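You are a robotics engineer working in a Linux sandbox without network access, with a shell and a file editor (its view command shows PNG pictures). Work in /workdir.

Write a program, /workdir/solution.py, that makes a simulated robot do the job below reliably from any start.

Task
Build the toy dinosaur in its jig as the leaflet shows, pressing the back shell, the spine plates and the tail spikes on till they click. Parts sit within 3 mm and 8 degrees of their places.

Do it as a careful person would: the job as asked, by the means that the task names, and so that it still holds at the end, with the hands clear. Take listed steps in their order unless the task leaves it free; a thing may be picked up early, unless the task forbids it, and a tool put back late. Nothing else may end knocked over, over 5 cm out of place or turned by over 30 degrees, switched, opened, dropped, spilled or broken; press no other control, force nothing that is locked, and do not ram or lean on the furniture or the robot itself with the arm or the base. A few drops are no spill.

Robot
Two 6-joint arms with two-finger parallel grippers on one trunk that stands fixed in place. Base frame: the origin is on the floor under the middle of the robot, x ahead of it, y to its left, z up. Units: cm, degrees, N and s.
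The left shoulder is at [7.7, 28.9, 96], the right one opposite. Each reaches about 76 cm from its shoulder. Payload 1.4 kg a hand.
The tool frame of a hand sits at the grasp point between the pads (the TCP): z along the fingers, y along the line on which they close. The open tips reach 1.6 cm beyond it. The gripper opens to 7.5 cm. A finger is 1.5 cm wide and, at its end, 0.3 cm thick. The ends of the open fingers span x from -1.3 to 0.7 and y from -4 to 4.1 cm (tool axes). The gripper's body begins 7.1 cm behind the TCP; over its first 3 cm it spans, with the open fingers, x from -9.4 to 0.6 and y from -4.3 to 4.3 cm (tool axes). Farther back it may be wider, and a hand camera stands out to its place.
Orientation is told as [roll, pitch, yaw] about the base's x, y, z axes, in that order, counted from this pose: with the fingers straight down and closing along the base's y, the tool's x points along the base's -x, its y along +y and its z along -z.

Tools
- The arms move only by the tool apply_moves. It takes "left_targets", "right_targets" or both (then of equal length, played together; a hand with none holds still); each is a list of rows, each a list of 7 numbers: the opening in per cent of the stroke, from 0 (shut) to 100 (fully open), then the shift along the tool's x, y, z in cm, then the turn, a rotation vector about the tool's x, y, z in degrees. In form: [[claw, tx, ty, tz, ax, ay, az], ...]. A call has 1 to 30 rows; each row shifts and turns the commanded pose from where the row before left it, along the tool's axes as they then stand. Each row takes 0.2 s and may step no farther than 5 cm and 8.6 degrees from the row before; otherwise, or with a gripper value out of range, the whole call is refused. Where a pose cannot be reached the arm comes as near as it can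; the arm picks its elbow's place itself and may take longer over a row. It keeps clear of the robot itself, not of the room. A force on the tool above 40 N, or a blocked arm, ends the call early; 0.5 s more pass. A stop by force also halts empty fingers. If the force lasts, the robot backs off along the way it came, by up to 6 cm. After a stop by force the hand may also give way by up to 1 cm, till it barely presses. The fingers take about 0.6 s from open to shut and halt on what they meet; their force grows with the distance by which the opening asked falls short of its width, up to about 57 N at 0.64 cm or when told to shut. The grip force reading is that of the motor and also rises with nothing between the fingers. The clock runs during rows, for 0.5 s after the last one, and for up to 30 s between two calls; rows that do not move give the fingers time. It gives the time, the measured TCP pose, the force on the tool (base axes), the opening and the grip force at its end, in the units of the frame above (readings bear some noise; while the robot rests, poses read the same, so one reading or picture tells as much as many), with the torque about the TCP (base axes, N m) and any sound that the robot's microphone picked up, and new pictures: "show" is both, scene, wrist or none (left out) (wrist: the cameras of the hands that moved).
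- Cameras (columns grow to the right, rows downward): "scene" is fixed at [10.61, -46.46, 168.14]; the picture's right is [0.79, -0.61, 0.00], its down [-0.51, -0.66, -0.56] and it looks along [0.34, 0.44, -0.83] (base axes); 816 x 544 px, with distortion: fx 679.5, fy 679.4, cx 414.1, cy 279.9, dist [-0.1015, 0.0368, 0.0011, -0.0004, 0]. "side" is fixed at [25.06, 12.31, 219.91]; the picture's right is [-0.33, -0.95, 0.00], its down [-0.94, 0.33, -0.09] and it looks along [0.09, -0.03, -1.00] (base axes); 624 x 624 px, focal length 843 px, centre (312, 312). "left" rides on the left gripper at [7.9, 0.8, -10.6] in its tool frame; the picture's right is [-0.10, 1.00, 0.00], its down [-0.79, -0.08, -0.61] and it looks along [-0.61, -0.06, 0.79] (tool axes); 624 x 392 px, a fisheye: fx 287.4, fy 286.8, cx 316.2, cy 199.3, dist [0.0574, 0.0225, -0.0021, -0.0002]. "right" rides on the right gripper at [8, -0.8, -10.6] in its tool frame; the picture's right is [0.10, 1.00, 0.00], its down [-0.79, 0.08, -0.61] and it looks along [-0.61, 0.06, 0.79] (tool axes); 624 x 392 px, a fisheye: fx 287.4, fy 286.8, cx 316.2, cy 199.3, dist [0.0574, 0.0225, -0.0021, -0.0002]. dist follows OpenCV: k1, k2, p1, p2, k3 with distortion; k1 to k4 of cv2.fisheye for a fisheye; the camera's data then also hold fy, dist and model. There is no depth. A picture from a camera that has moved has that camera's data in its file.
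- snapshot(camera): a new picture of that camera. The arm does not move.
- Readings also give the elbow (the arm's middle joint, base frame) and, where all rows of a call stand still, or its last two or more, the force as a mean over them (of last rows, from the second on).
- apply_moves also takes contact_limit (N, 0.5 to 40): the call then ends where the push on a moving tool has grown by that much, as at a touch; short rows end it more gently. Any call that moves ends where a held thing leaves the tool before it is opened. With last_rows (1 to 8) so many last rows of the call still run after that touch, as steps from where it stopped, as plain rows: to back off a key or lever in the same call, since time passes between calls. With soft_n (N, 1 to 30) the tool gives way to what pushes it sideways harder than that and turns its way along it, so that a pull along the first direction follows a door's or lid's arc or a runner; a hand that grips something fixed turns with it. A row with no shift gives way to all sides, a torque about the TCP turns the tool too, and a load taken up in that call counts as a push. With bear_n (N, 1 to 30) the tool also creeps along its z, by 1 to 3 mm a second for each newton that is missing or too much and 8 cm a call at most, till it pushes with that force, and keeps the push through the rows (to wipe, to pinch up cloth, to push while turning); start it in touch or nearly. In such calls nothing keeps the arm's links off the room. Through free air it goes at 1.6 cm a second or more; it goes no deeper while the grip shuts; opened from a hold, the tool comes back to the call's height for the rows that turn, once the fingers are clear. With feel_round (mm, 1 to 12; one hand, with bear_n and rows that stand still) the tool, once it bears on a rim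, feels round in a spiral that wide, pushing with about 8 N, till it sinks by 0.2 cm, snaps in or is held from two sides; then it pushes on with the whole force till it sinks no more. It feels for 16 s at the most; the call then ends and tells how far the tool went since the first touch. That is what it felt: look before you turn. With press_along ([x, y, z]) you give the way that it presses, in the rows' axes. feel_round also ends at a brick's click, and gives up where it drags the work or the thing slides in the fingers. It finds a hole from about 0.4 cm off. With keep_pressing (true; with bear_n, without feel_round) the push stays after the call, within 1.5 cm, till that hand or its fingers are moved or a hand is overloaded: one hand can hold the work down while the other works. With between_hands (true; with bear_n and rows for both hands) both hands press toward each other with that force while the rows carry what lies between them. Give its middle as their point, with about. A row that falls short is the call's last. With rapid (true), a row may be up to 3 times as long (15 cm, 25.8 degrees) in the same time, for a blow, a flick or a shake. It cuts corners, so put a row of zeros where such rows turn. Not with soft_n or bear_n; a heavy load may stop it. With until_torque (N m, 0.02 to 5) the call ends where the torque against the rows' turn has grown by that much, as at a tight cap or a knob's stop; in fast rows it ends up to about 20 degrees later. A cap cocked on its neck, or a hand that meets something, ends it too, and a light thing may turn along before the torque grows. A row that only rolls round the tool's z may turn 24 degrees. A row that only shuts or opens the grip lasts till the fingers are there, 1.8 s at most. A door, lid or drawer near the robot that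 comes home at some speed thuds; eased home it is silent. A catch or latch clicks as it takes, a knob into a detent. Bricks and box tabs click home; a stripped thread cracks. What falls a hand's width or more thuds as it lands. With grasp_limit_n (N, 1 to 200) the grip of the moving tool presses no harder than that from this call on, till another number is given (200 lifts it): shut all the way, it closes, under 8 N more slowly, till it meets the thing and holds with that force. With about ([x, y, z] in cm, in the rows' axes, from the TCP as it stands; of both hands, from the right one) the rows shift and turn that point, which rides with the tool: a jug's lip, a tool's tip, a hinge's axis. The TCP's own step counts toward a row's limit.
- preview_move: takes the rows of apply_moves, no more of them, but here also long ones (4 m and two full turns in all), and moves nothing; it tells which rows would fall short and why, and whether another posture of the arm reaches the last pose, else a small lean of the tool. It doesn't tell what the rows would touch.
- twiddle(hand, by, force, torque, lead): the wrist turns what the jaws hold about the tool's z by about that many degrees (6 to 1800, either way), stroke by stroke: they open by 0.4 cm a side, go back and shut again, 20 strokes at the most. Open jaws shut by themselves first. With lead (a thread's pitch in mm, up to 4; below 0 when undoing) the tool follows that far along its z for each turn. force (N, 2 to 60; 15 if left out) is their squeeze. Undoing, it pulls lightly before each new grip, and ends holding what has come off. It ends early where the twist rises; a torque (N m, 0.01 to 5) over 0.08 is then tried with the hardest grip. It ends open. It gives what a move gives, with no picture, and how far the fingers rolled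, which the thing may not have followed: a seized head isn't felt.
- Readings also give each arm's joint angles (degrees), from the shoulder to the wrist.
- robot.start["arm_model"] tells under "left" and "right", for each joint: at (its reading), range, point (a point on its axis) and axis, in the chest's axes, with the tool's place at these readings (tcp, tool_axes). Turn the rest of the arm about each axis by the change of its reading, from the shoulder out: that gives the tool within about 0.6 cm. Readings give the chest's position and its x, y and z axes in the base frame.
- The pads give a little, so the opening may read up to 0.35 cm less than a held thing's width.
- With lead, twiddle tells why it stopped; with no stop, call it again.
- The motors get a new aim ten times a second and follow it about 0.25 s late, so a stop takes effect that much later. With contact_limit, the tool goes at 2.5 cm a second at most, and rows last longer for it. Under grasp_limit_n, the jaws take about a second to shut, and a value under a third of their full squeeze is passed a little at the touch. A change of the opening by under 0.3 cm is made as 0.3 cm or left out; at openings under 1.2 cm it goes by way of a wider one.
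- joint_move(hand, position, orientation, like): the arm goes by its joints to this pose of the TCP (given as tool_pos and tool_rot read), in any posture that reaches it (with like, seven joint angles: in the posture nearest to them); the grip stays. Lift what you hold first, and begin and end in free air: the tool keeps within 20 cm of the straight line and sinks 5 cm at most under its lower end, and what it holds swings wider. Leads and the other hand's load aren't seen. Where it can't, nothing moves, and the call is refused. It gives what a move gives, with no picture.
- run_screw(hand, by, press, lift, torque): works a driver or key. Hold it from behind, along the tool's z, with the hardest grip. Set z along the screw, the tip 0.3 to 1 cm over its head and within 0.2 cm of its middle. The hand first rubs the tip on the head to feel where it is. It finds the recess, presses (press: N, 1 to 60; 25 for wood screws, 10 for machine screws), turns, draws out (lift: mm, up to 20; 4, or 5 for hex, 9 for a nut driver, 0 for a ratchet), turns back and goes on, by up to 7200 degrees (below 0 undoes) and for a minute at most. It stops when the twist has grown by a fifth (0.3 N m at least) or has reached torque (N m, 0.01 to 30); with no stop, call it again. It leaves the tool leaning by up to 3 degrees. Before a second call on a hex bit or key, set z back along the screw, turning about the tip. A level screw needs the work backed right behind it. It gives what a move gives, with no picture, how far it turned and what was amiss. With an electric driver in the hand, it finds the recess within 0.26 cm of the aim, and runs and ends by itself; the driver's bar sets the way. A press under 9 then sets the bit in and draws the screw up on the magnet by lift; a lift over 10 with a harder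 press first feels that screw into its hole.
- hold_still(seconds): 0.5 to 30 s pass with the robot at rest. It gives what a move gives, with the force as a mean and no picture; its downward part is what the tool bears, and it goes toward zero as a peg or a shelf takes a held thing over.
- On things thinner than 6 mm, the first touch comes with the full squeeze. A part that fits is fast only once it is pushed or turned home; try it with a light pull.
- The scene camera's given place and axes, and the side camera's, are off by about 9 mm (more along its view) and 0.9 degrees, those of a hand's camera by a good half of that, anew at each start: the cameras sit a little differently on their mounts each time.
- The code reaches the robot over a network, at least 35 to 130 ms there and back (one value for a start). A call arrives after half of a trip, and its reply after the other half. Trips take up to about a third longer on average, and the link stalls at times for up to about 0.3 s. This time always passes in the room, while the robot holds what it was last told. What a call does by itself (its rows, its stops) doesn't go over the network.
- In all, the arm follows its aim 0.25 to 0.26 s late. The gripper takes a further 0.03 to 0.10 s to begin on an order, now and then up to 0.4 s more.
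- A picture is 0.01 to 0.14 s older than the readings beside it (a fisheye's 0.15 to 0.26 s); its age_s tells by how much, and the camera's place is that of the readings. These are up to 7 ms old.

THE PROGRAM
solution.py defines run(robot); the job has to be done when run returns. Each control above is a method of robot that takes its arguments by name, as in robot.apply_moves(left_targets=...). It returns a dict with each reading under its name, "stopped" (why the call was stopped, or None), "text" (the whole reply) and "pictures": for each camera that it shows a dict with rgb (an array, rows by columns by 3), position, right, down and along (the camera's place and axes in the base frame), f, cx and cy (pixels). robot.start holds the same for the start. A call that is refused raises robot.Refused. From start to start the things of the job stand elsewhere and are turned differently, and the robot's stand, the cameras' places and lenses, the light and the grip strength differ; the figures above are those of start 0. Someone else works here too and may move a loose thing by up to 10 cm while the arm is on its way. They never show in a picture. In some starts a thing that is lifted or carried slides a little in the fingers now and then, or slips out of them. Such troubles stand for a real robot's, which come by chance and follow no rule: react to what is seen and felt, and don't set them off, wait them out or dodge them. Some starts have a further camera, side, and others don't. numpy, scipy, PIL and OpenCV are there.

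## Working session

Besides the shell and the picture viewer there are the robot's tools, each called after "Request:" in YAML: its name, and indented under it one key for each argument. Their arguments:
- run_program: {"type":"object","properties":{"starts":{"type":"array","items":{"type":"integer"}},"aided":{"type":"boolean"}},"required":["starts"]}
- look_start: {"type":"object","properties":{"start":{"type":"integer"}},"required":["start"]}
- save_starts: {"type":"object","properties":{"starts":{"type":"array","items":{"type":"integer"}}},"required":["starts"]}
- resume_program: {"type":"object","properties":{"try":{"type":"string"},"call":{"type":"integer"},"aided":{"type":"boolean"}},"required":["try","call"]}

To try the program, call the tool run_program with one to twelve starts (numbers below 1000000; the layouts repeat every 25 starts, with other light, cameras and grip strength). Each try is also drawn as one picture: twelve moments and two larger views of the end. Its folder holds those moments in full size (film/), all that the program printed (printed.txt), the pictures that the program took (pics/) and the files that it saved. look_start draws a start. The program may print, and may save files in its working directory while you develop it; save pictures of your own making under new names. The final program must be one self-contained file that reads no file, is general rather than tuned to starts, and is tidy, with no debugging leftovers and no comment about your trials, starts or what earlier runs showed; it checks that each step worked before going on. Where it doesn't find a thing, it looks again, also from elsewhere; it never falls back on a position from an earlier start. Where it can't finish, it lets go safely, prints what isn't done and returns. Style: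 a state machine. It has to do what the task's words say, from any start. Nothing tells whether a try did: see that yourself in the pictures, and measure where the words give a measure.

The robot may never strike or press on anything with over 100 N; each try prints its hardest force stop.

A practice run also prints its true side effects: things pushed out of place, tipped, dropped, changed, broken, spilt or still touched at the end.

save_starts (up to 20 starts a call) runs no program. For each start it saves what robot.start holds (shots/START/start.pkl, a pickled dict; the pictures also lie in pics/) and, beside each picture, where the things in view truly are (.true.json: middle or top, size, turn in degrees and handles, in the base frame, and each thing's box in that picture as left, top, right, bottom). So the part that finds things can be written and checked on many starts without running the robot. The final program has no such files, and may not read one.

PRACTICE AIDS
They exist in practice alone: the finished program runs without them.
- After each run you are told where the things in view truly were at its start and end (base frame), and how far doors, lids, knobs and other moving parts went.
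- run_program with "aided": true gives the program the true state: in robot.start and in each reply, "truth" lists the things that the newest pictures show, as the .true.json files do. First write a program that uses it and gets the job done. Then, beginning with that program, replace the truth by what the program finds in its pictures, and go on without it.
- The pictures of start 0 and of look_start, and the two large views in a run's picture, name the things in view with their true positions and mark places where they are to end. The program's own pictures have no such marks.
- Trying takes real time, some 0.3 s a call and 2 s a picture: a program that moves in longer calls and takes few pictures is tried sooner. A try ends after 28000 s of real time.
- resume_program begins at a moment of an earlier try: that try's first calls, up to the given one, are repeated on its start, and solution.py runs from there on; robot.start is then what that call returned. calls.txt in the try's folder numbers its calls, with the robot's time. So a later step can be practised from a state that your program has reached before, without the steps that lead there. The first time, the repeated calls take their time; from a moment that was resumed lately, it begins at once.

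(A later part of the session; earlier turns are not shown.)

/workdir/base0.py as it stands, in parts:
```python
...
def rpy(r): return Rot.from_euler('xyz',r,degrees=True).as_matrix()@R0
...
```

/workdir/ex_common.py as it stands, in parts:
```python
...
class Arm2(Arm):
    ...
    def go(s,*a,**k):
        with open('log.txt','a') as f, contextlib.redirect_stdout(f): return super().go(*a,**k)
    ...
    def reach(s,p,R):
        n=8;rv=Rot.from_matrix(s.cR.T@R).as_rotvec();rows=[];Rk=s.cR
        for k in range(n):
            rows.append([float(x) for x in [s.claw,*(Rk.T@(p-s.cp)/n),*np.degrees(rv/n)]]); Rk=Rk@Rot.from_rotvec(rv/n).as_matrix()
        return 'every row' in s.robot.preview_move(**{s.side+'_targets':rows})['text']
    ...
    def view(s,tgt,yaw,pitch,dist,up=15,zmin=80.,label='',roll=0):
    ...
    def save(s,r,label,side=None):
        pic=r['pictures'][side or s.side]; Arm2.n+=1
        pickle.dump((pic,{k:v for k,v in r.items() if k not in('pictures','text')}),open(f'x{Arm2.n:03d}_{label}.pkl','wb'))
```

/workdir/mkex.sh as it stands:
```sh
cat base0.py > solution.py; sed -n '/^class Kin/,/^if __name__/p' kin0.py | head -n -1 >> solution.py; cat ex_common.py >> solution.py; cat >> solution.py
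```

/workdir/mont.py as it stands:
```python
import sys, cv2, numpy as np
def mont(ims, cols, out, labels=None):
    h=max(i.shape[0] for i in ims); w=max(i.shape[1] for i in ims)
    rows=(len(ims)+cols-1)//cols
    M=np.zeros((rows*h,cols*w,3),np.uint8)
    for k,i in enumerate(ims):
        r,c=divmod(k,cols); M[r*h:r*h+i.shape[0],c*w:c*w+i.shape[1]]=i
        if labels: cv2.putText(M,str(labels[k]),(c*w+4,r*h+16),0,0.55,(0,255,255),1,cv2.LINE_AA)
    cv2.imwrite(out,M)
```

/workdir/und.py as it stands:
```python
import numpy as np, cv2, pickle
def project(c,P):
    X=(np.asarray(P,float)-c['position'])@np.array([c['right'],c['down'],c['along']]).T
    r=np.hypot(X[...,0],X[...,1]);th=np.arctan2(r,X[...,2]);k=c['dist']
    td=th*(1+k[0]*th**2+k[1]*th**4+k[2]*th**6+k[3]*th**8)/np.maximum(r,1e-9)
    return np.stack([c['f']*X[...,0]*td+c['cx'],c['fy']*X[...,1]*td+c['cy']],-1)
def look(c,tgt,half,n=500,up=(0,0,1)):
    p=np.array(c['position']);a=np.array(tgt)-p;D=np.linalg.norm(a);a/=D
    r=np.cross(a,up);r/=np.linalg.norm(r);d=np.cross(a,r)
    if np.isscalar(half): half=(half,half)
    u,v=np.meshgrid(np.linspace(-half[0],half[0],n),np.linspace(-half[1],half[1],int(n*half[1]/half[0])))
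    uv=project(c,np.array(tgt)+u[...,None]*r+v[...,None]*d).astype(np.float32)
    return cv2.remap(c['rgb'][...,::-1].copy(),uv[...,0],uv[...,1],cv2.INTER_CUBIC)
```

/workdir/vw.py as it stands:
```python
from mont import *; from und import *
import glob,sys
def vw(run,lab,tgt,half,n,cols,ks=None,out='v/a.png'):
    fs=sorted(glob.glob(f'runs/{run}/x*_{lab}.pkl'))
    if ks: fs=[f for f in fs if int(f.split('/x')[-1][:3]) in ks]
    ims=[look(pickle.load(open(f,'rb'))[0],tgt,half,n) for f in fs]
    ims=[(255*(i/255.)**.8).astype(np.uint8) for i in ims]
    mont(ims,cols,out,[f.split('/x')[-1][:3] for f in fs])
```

View /workdir/v/a.png

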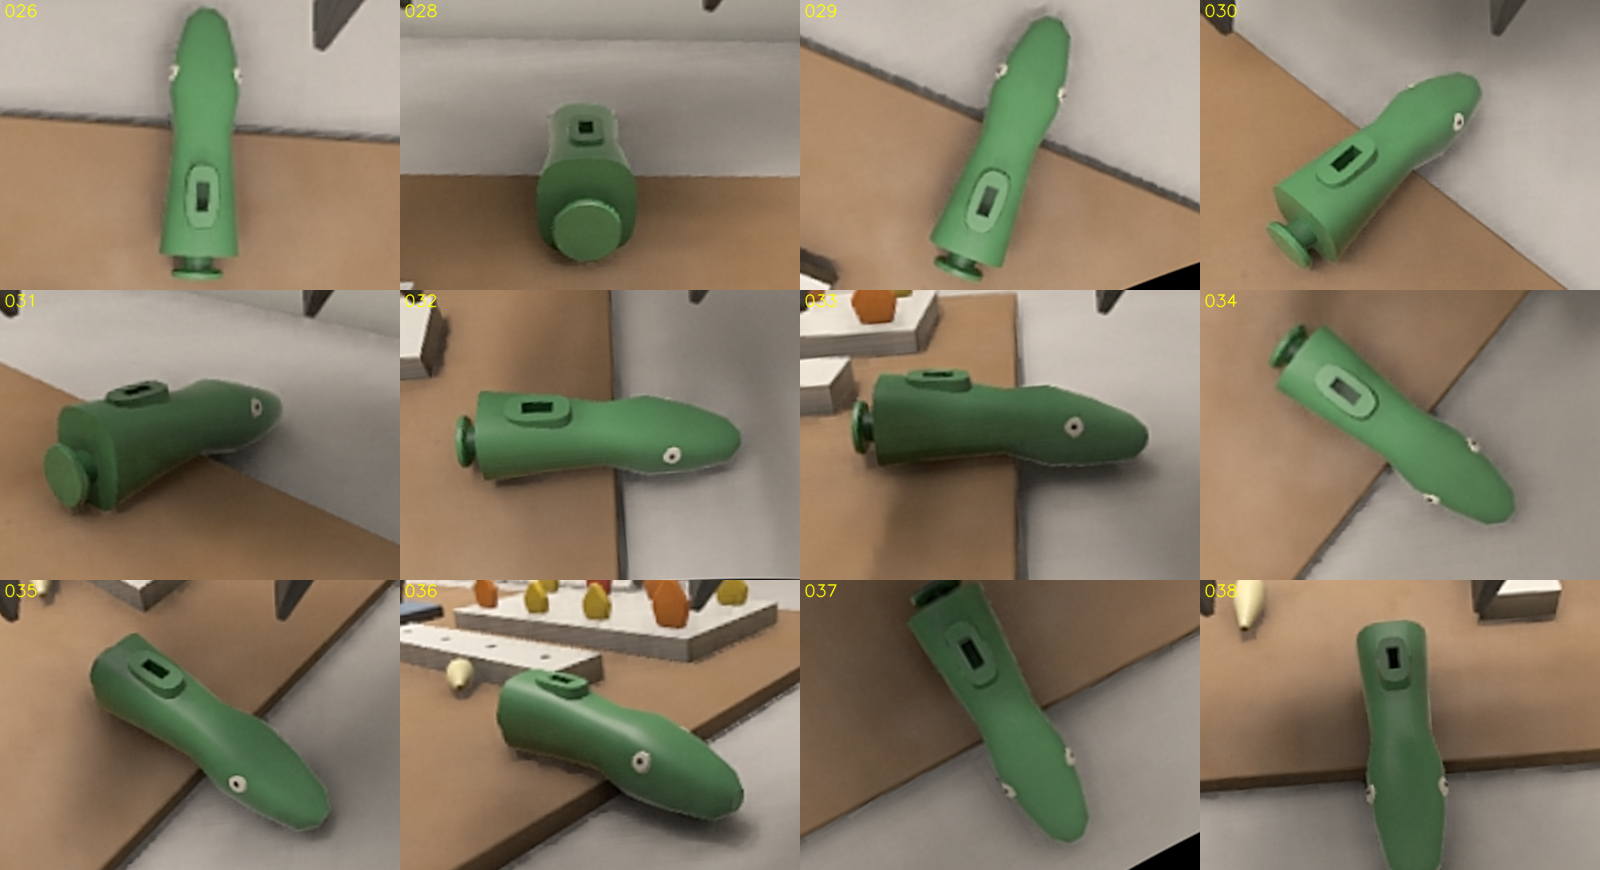

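View /workdir/v/b.png

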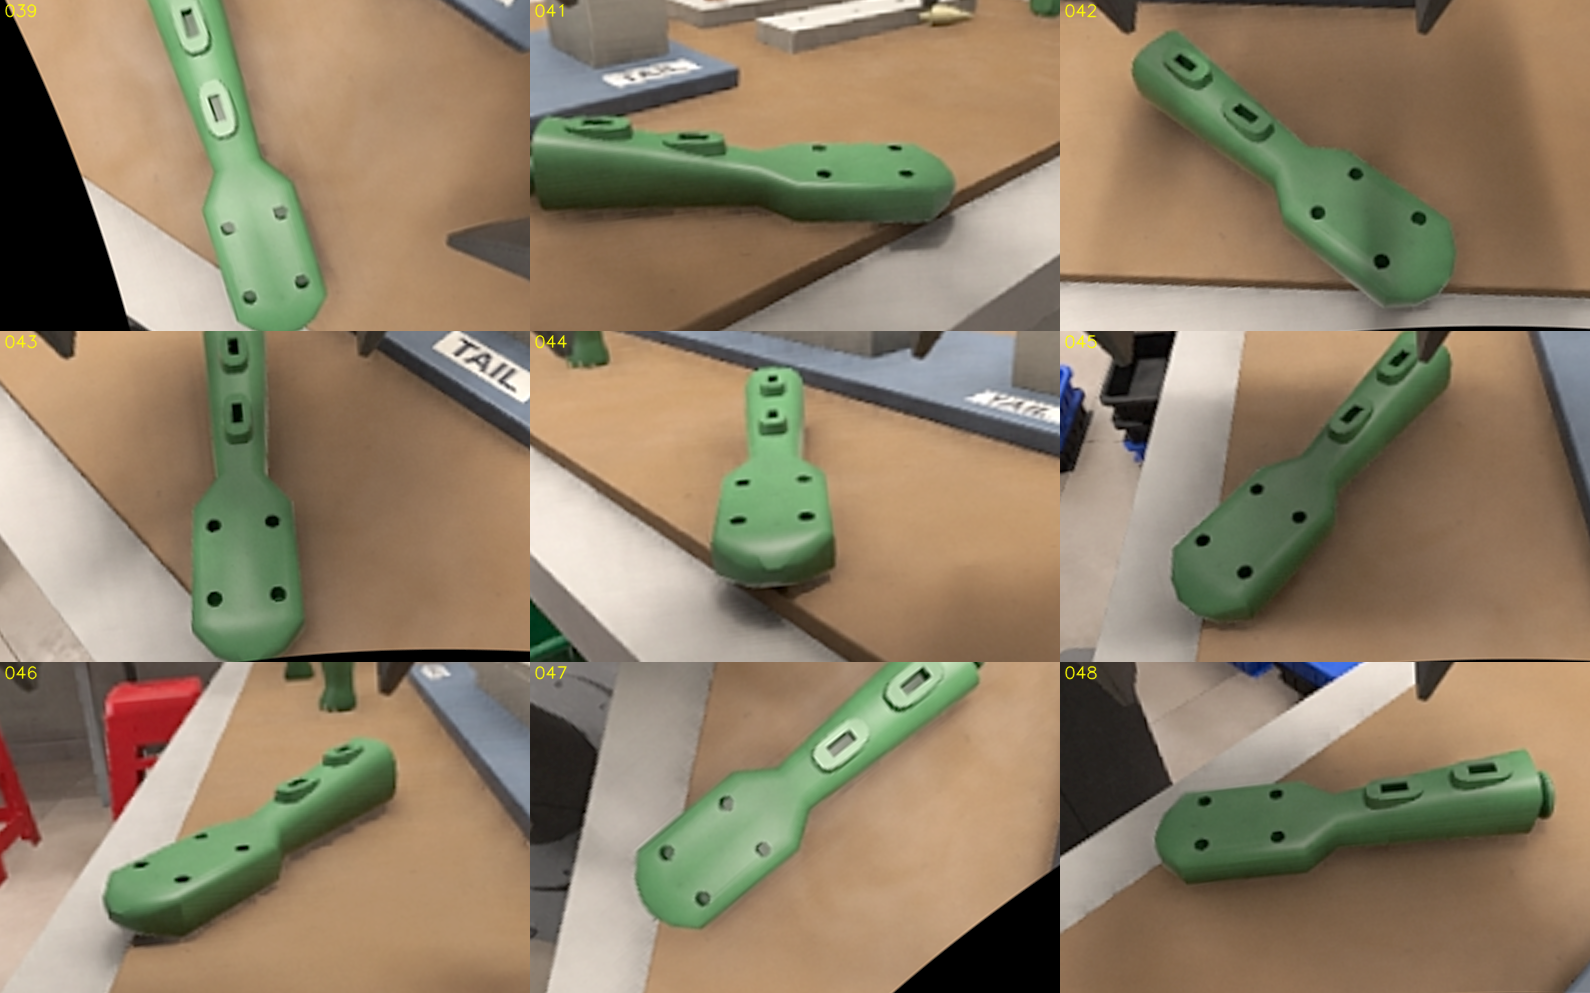

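```bash
cd /workdir; python3 -c "
from vw import *
vw('006_start11','back',(47.9,36.4,75),(8,5),500,3,ks=[1,3,4,5,7,8])
a=cv2.imread('v/a.png')
vw('006_start11','jig',(35.5,8,75.5),(9,5.6),500,3,ks=[14,15,17,19,20,21])
b=cv2.imread('v/a.png')
cv2.imwrite('v/a.png',np.vstack([a,b]))
vw('006_start11','jigh',(35.5,19.5,75.5),(4.5,3.5),375,4,ks=[25,26,29,31],out='v/b.png');a=cv2.imread('v/b.png')
vw('006_start11','jigt',(35.5,-5,75.5),(4.5,3.5),375,4,ks=[36,37,40,43],out='v/b.png');b=cv2.imread('v/b.png')
vw('006_start11','rack',(42,-23.5,74),(9,6),750,2,ks=[50,52],out='v/b.png');c=cv2.imread('v/b.png')
cv2.imwrite('v/b.png',np.vstack([a,b,c]))
"
```

```text
(no output)
```

View /workdir/v/a.png

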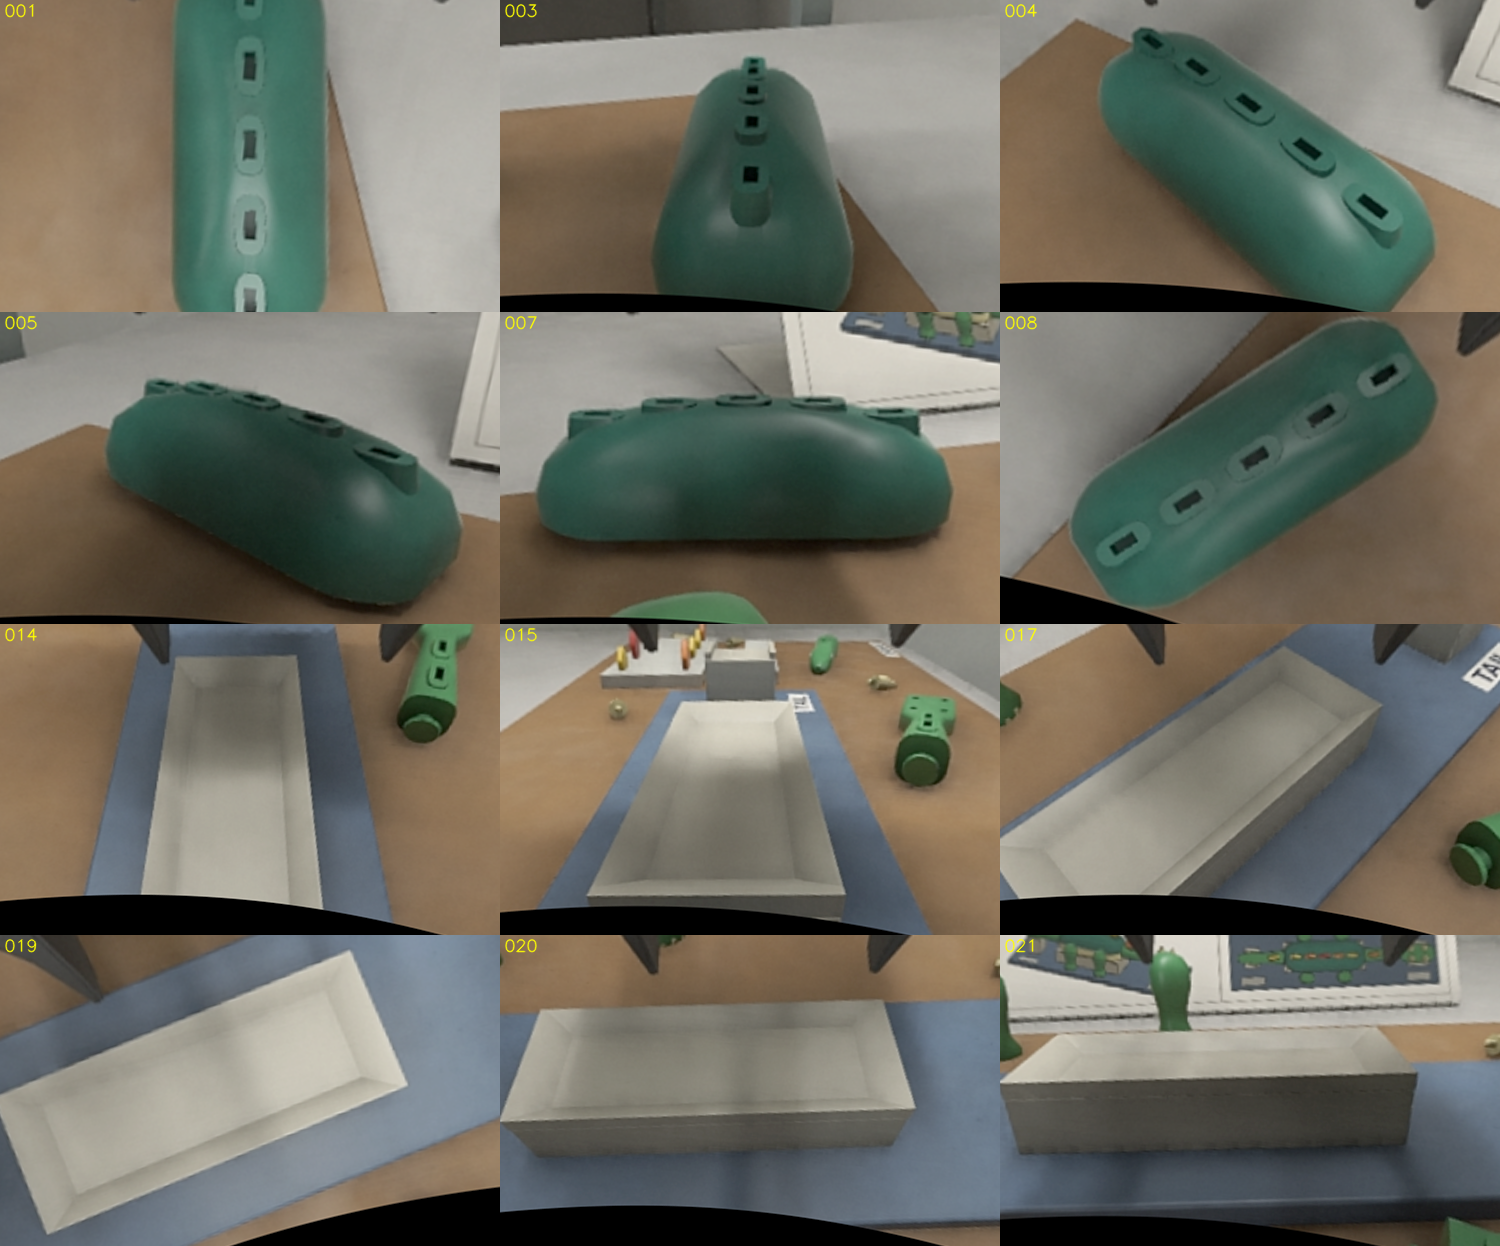

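View /workdir/v/b.png

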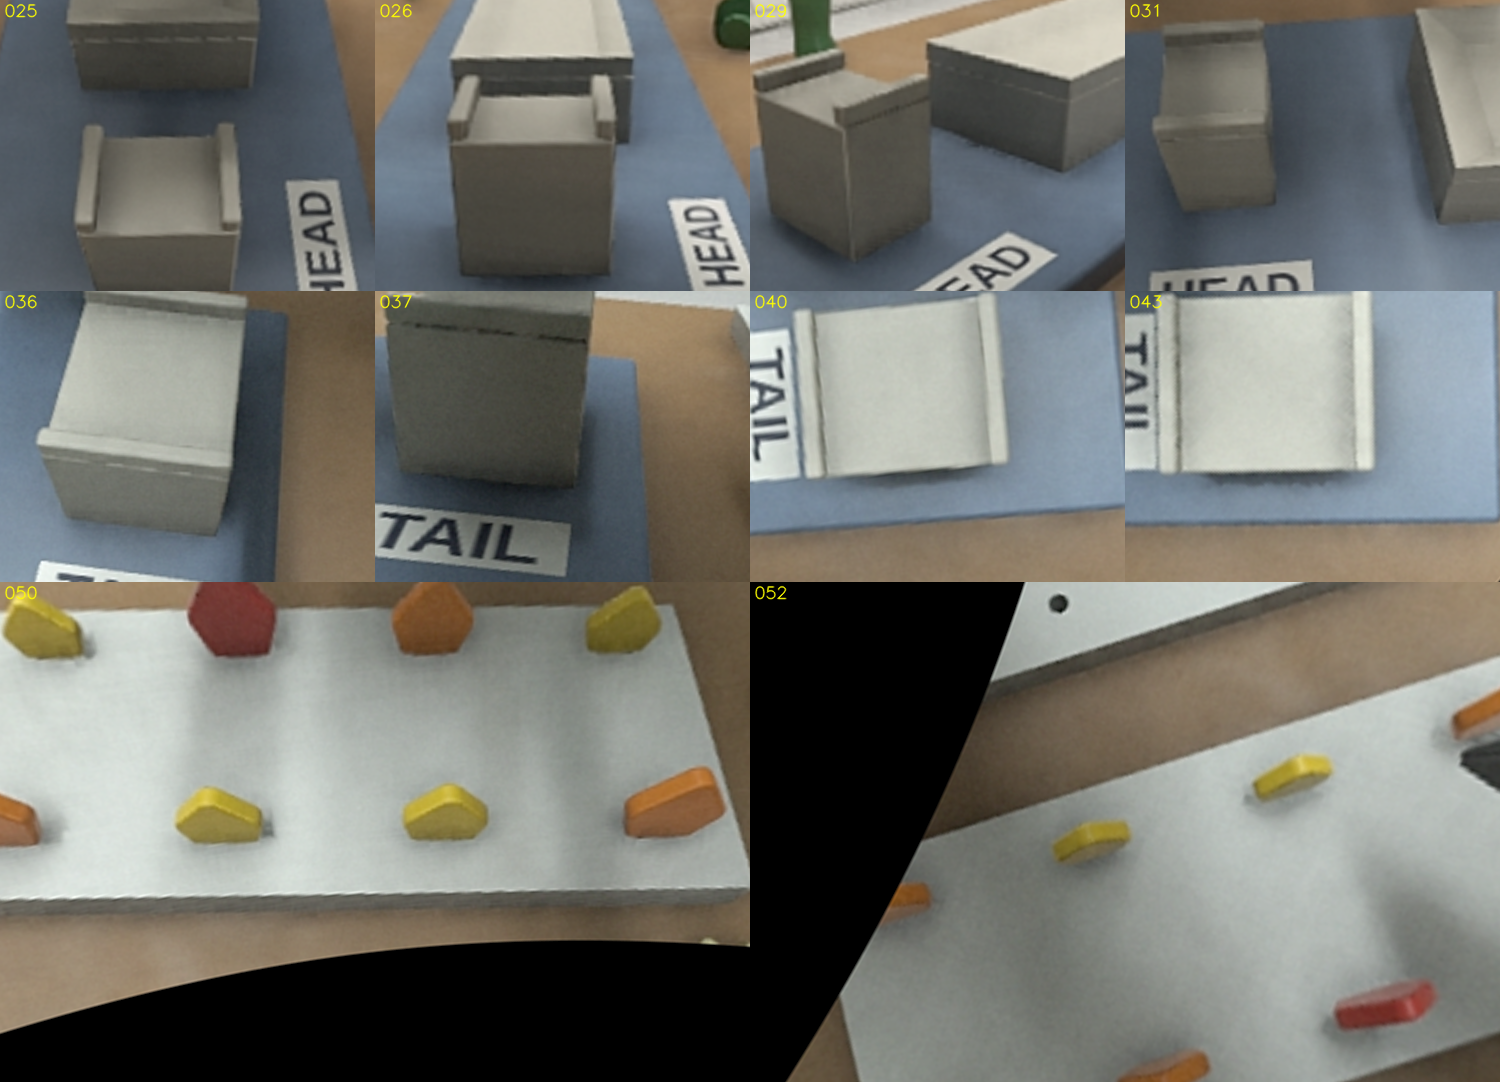

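```bash
cd /workdir
python3 - <<'E'
import pickle,numpy as np
from base0 import *
np.set_printoptions(precision=3,suppress=True,linewidth=170)
for s in range(0,8):
    d=pickle.load(open(f'shots/{s}/start.pkl','rb'))
    for c in ('left','right'):
        p=d['pictures'][c];R=rpy(d[c+'_tool_rot'])
        print(s,c,R.T@(p['position']-d[c+'_tool_pos']),R.T@p['right'],R.T@p['along'],p['f'],p['fy'],p['cx'],p['cy'],p['dist'],p['rgb'].shape)
from mont import *; from und import *
import glob
ims=[pickle.load(open(f,'rb'))[0]['rgb'][...,::-1] for f in ('runs/006_start11/x049_rack.pkl','runs/006_start11/x055_rack.pkl')]
mont(ims,2,'v/a.png')
E
```

```text
0 left [  7.812   0.852 -10.616] [-0.097  0.995  0.001] [-0.609 -0.06   0.791] 287.4 286.8 316.2 199.3 [ 0.057  0.022 -0.002 -0.   ] (392, 624, 3)
0 right [  8.003  -0.899 -10.659] [0.1   0.995 0.002] [-0.61   0.059  0.79 ] 287.4 286.8 316.2 199.3 [ 0.057  0.022 -0.002 -0.   ] (392, 624, 3)
1 left [  7.99    0.927 -10.608] [-0.098  0.995  0.001] [-0.609 -0.06   0.791] 287.4 286.8 316.2 199.3 [ 0.057  0.022 -0.002 -0.   ] (392, 624, 3)
1 right [  7.817  -0.893 -10.655] [0.098 0.995 0.001] [-0.608  0.059  0.791] 287.4 286.8 316.2 199.3 [ 0.057  0.022 -0.002 -0.   ] (392, 624, 3)
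2 left [  7.986   0.946 -10.623] [-0.098  0.995  0.002] [-0.61  -0.061  0.79 ] 287.4 286.8 316.2 199.3 [ 0.057  0.022 -0.002 -0.   ] (392, 624, 3)
2 right [  7.821  -0.853 -10.652] [0.098 0.995 0.001] [-0.61   0.059  0.79 ] 287.4 286.8 316.2 199.3 [ 0.057  0.022 -0.002 -0.   ] (392, 624, 3)
3 left [  7.95    0.651 -10.62 ] [-0.097  0.995  0.   ] [-0.609 -0.06   0.791] 287.4 286.8 316.2 199.3 [ 0.057  0.022 -0.002 -0.   ] (392, 624, 3)
3 right [  8.064  -0.665 -10.707] [ 0.097  0.995 -0.   ] [-0.609  0.06   0.791] 287.4 286.8 316.2 199.3 [ 0.057  0.022 -0.002 -0.   ] (392, 624, 3)
4 left [  7.928   0.675 -10.613] [-0.099  0.995  0.001] [-0.61  -0.062  0.79 ] 287.4 286.8 316.2 199.3 [ 0.057  0.022 -0.002 -0.   ] (392, 624, 3)
4 right [  8.084  -0.721 -10.642] [0.096 0.995 0.001] [-0.61   0.058  0.79 ] 287.4 286.8 316.2 199.3 [ 0.057  0.022 -0.002 -0.   ] (392, 624, 3)
5 left [  7.929   0.915 -10.628] [-0.097  0.995 -0.001] [-0.608 -0.058  0.792] 287.4 286.8 316.2 199.3 [ 0.057  0.022 -0.002 -0.   ] (392, 624, 3)
5 right [  7.853  -0.904 -10.665] [ 0.098  0.995 -0.001] [-0.609  0.061  0.791] 287.4 286.8 316.2 199.3 [ 0.057  0.022 -0.002 -0.   ] (392, 624, 3)
6 left [  7.884   0.643 -10.612] [-0.099  0.995 -0.001] [-0.61  -0.059  0.79 ] 287.4 286.8 316.2 199.3 [ 0.057  0.022 -0.002 -0.   ] (392, 624, 3)
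6 right [  8.058  -0.743 -10.647] [ 0.097  0.995 -0.001] [-0.61  0.06  0.79] 287.4 286.8 316.2 199.3 [ 0.057  0.022 -0.002 -0.   ] (392, 624, 3)
7 left [  7.914   0.876 -10.638] [-0.098  0.995 -0.001] [-0.61  -0.059  0.79 ] 287.4 286.8 316.2 199.3 [ 0.057  0.022 -0.002 -0.   ] (392, 624, 3)
7 right [  7.934  -0.844 -10.64 ] [ 0.097  0.995 -0.001] [-0.609  0.06   0.791] 287.4 286.8 316.2 199.3 [ 0.057  0.022 -0.002 -0.   ] (392, 624, 3)
```

```bash
cd /workdir; cat >> und.py <<'E'
def top(c,x0,x1,y0,y1,z,res=10,grid=5):
    X,Y=np.meshgrid(np.arange(x1,x0,-1/res),np.arange(y1,y0,-1/res),indexing='ij')
    uv=project(c,np.stack([X,Y,X*0+z],-1)).astype(np.float32)
    im=cv2.remap(c['rgb'][...,::-1].copy(),uv[...,0],uv[...,1],cv2.INTER_CUBIC)
    if grid:
        for x in np.arange(np.ceil(x0/grid)*grid,x1,grid):
            r=int((x1-x)*res); cv2.putText(im,'%g'%x,(0,r+4),0,.4,(0,255,255))
            for y in np.arange(np.ceil(y0/grid)*grid,y1,grid):
                cv2.circle(im,(int((y1-y)*res),r),1,(0,0,255),-1)
        for y in np.arange(np.ceil(y0/grid)*grid,y1,grid): cv2.putText(im,'%g'%y,(int((y1-y)*res)-8,12),0,.4,(0,255,255))
    return im
E
python3 -c "
from und import *
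d=pickle.load(open('shots/11/start.pkl','rb'))
cv2.imwrite('v/a.png',np.vstack([top(d['pictures'][c],10,66,-55,62,72.8,9) for c in ('left','right')]))"
```

```text
(no output)
```

View /workdir/v/a.png

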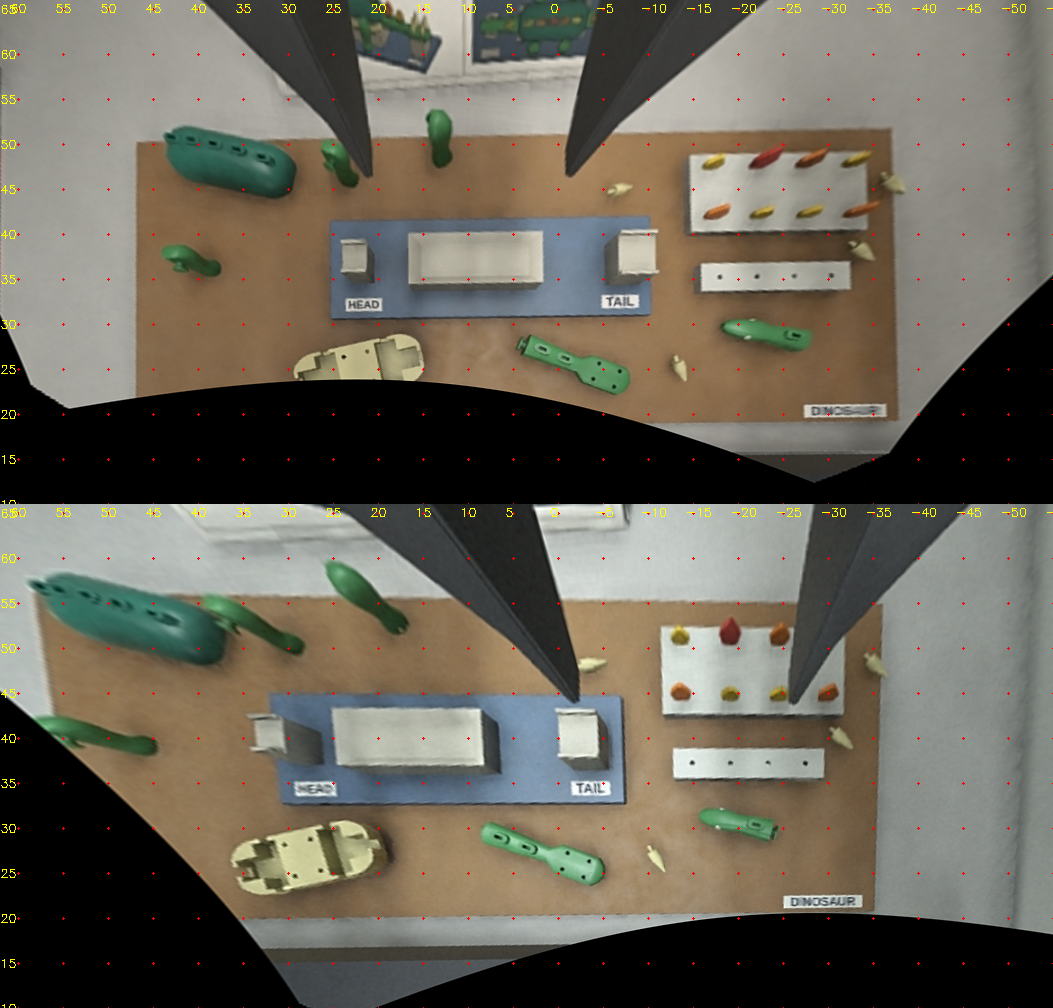

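```bash
cd /workdir; bash mkex.sh <<'E'
import os,time
def run(robot):
    print(os.cpu_count(),os.getcwd(),os.uname()); t=time.process_time(); a=np.random.rand(800,800); [a@a for _ in range(10)]; print(time.process_time()-t)
    L=Arm2(robot,'left'); Rr=Arm2(robot,'right')
    for A,sg in ((L,1),(Rr,-1)):
        for c in (100,75,50,25,10,0,100):
            r=A.go([30,8+sg*22,97],rpy([0,-10,0]),claw=c,rest=5,show='wrist'); A.save(r,'own'+A.side)
    for A,O,sg in ((L,Rr,1),(Rr,L,-1)):
        O.go([30,-sg*38,97],rpy([0,0,0]))
        for (x,y,z,yaw,pitch) in ((35,35,95,0,0),(35,35,95,-45,-20),(35,15,98,-45,0),(35,0,95,-80,-15),(40,5,92,-20,-10),(30,20,102,0,0),(40,30,90,-90,-30),(45,40,90,45,-20),(38,45,92,90,0),(35,20,88,30,0)):
            p=np.array([x,sg*y,z],float);R=rpy([0,pitch,sg*yaw])
            if A.reach(p,R): r=A.go(p,R,show='wrist',rest=2); A.save(r,'wide')
        A.go([30,sg*38,97],rpy([0,0,0]))
    for lab,t,ys in (('spikeA',(37.5,-32.5,73.3),(-90,-45,0,45,90)),):
        for y in ys:
            for p in (15,-25,-45):
                Rr.view(t,y,p,7,zmin=79,label=lab,up=24)
    Rr.go([Rr.cp[0],Rr.cp[1],88],Rr.cR)
    for yaw in (0,45,90,135,-40):
        for c in (60,):
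            Rr.go([35.5,-8,85],rpy([0,0,yaw]),claw=c)
            for (p,o) in (((36,6,88),(0,-50,-90)),((36,6,94),(0,-25,-90))):
                if L.reach(np.array(p,float),rpy(o)):
                    r=L.go(p,rpy(o),show='wrist',rest=2); L.save(r,'grip')
            L.go([36,18,92],rpy([0,-30,-90]))
E
```

```text
(no output)
```

Request:
run_program:
  starts: [11]

```text
start 11: the program ran to its end; ended at 169 s after 114 calls; force stops 0; side effects: none; picture: runs/007_start11/film.png
truly, at the start (base frame, cm): belly shell middle [24.8, 22.1, 74.1], turned -78.0 degrees; dinosaur leg middle [36.2, 39.7, 75.6], turned -87.0 degrees; dinosaur leg middle [19.0, 37.9, 75.6], turned 31.0 degrees; dinosaur leg middle [49.1, 13.4, 75.6], turned 125.0 degrees; dinosaur leg middle [46.3, 24.0, 75.6], turned -111.0 degrees; dinosaur head middle [28.3, -21.8, 74.1], turned -104.0 degrees; dinosaur tail middle [25.2, -1.1, 74.1], turned -111.0 degrees; back shell middle [47.9, 36.4, 74.9], turned -103.0 degrees; small spine plate middle [41.0, -21.0, 74.6], turned -90.0 degrees; medium spine plate middle [41.0, -31.0, 74.9], turned -90.0 degrees; large spine plate middle [46.5, -21.0, 75.2], turned -90.0 degrees; medium spine plate middle [41.0, -16.0, 74.9], turned -90.0 degrees; small spine plate middle [46.5, -16.0, 74.6], turned -90.0 degrees; medium spine plate middle [46.5, -26.0, 74.9], turned -90.0 degrees; small spine plate middle [41.0, -26.0, 74.6], turned -90.0 degrees; small spine plate middle [46.5, -31.0, 74.6], turned -90.0 degrees
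truly, at the end (base frame, cm): belly shell middle [24.8, 22.1, 74.1], turned -78.0 degrees; dinosaur leg middle [36.2, 39.7, 75.6], turned -87.0 degrees; dinosaur leg middle [19.0, 37.9, 75.6], turned 31.0 degrees; dinosaur leg middle [49.1, 13.4, 75.6], turned 125.0 degrees; dinosaur leg middle [46.3, 24.0, 75.6], turned -111.0 degrees; dinosaur head middle [28.3, -21.8, 74.1], turned -104.0 degrees; dinosaur tail middle [25.2, -1.1, 74.1], turned -111.0 degrees; back shell middle [47.9, 36.4, 74.9], turned -103.0 degrees; small spine plate middle [41.0, -21.0, 74.6], turned -90.0 degrees; medium spine plate middle [41.1, -31.0, 74.9], turned -90.0 degrees; large spine plate middle [46.5, -21.0, 75.2], turned -90.0 degrees; medium spine plate middle [41.0, -16.0, 74.9], turned -90.0 degrees; small spine plate middle [46.5, -16.0, 74.6], turned -90.0 degrees; medium spine plate middle [46.5, -26.0, 74.9], turned -90.0 degrees; small spine plate middle [41.0, -26.0, 74.6], turned -90.0 degrees; small spine plate middle [46.5, -31.0, 74.6], turned -90.0 degrees
2 /workdir/runs/007_start11 posix.uname_result(sysname='Linux', nodename='vm', release='7.3.0-fc-v793', version='#1 SMP PREEMPT_DYNAMIC Tue Jan  1 00:00:00 UTC 1980', machine='x86_64')
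0.17556367299999998
```

```bash
cd /workdir; d=$(ls -d runs/* | tail -1); echo $d; ls $d | grep pkl | tr '\n' ' '; python3 - $d <<'E'
from vw import *
d=sys.argv[1]
fs=sorted(glob.glob(d+'/x*_grip.pkl'))
ims=[cv2.rotate(pickle.load(open(f,'rb'))[0]['rgb'][...,::-1].copy(),cv2.ROTATE_180) for f in fs]
ims=[(255*(i/255.)**.7).astype(np.uint8)[:,60:560] for i in ims]
mont(ims[:9],3,'v/b.png',[f[-12:-9] for f in fs])
vw(d[5:],'spikeA',(37.5,-32.5,73.3),(3.2,2.6),250,5)
E
```

```text
runs/007_start11
x001_ownleft.pkl x002_ownleft.pkl x003_ownleft.pkl x004_ownleft.pkl x005_ownleft.pkl x006_ownleft.pkl x007_ownleft.pkl x008_ownright.pkl x009_ownright.pkl x010_ownright.pkl x011_ownright.pkl x012_ownright.pkl x013_ownright.pkl x014_ownright.pkl x015_wide.pkl x016_wide.pkl x017_wide.pkl x018_wide.pkl x019_wide.pkl x020_wide.pkl x021_wide.pkl x022_wide.pkl x023_wide.pkl x024_wide.pkl x025_wide.pkl x026_wide.pkl x027_wide.pkl x028_wide.pkl x029_wide.pkl x030_wide.pkl x031_wide.pkl x032_wide.pkl x033_wide.pkl x034_wide.pkl x035_spikeA.pkl x036_spikeA.pkl x037_spikeA.pkl x038_spikeA.pkl x039_spikeA.pkl x040_spikeA.pkl x041_spikeA.pkl x042_spikeA.pkl x043_spikeA.pkl x044_spikeA.pkl x045_spikeA.pkl x046_spikeA.pkl x047_spikeA.pkl x048_spikeA.pkl x049_spikeA.pkl x050_grip.pkl x051_grip.pkl x052_grip.pkl x053_grip.pkl x054_grip.pkl 
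```

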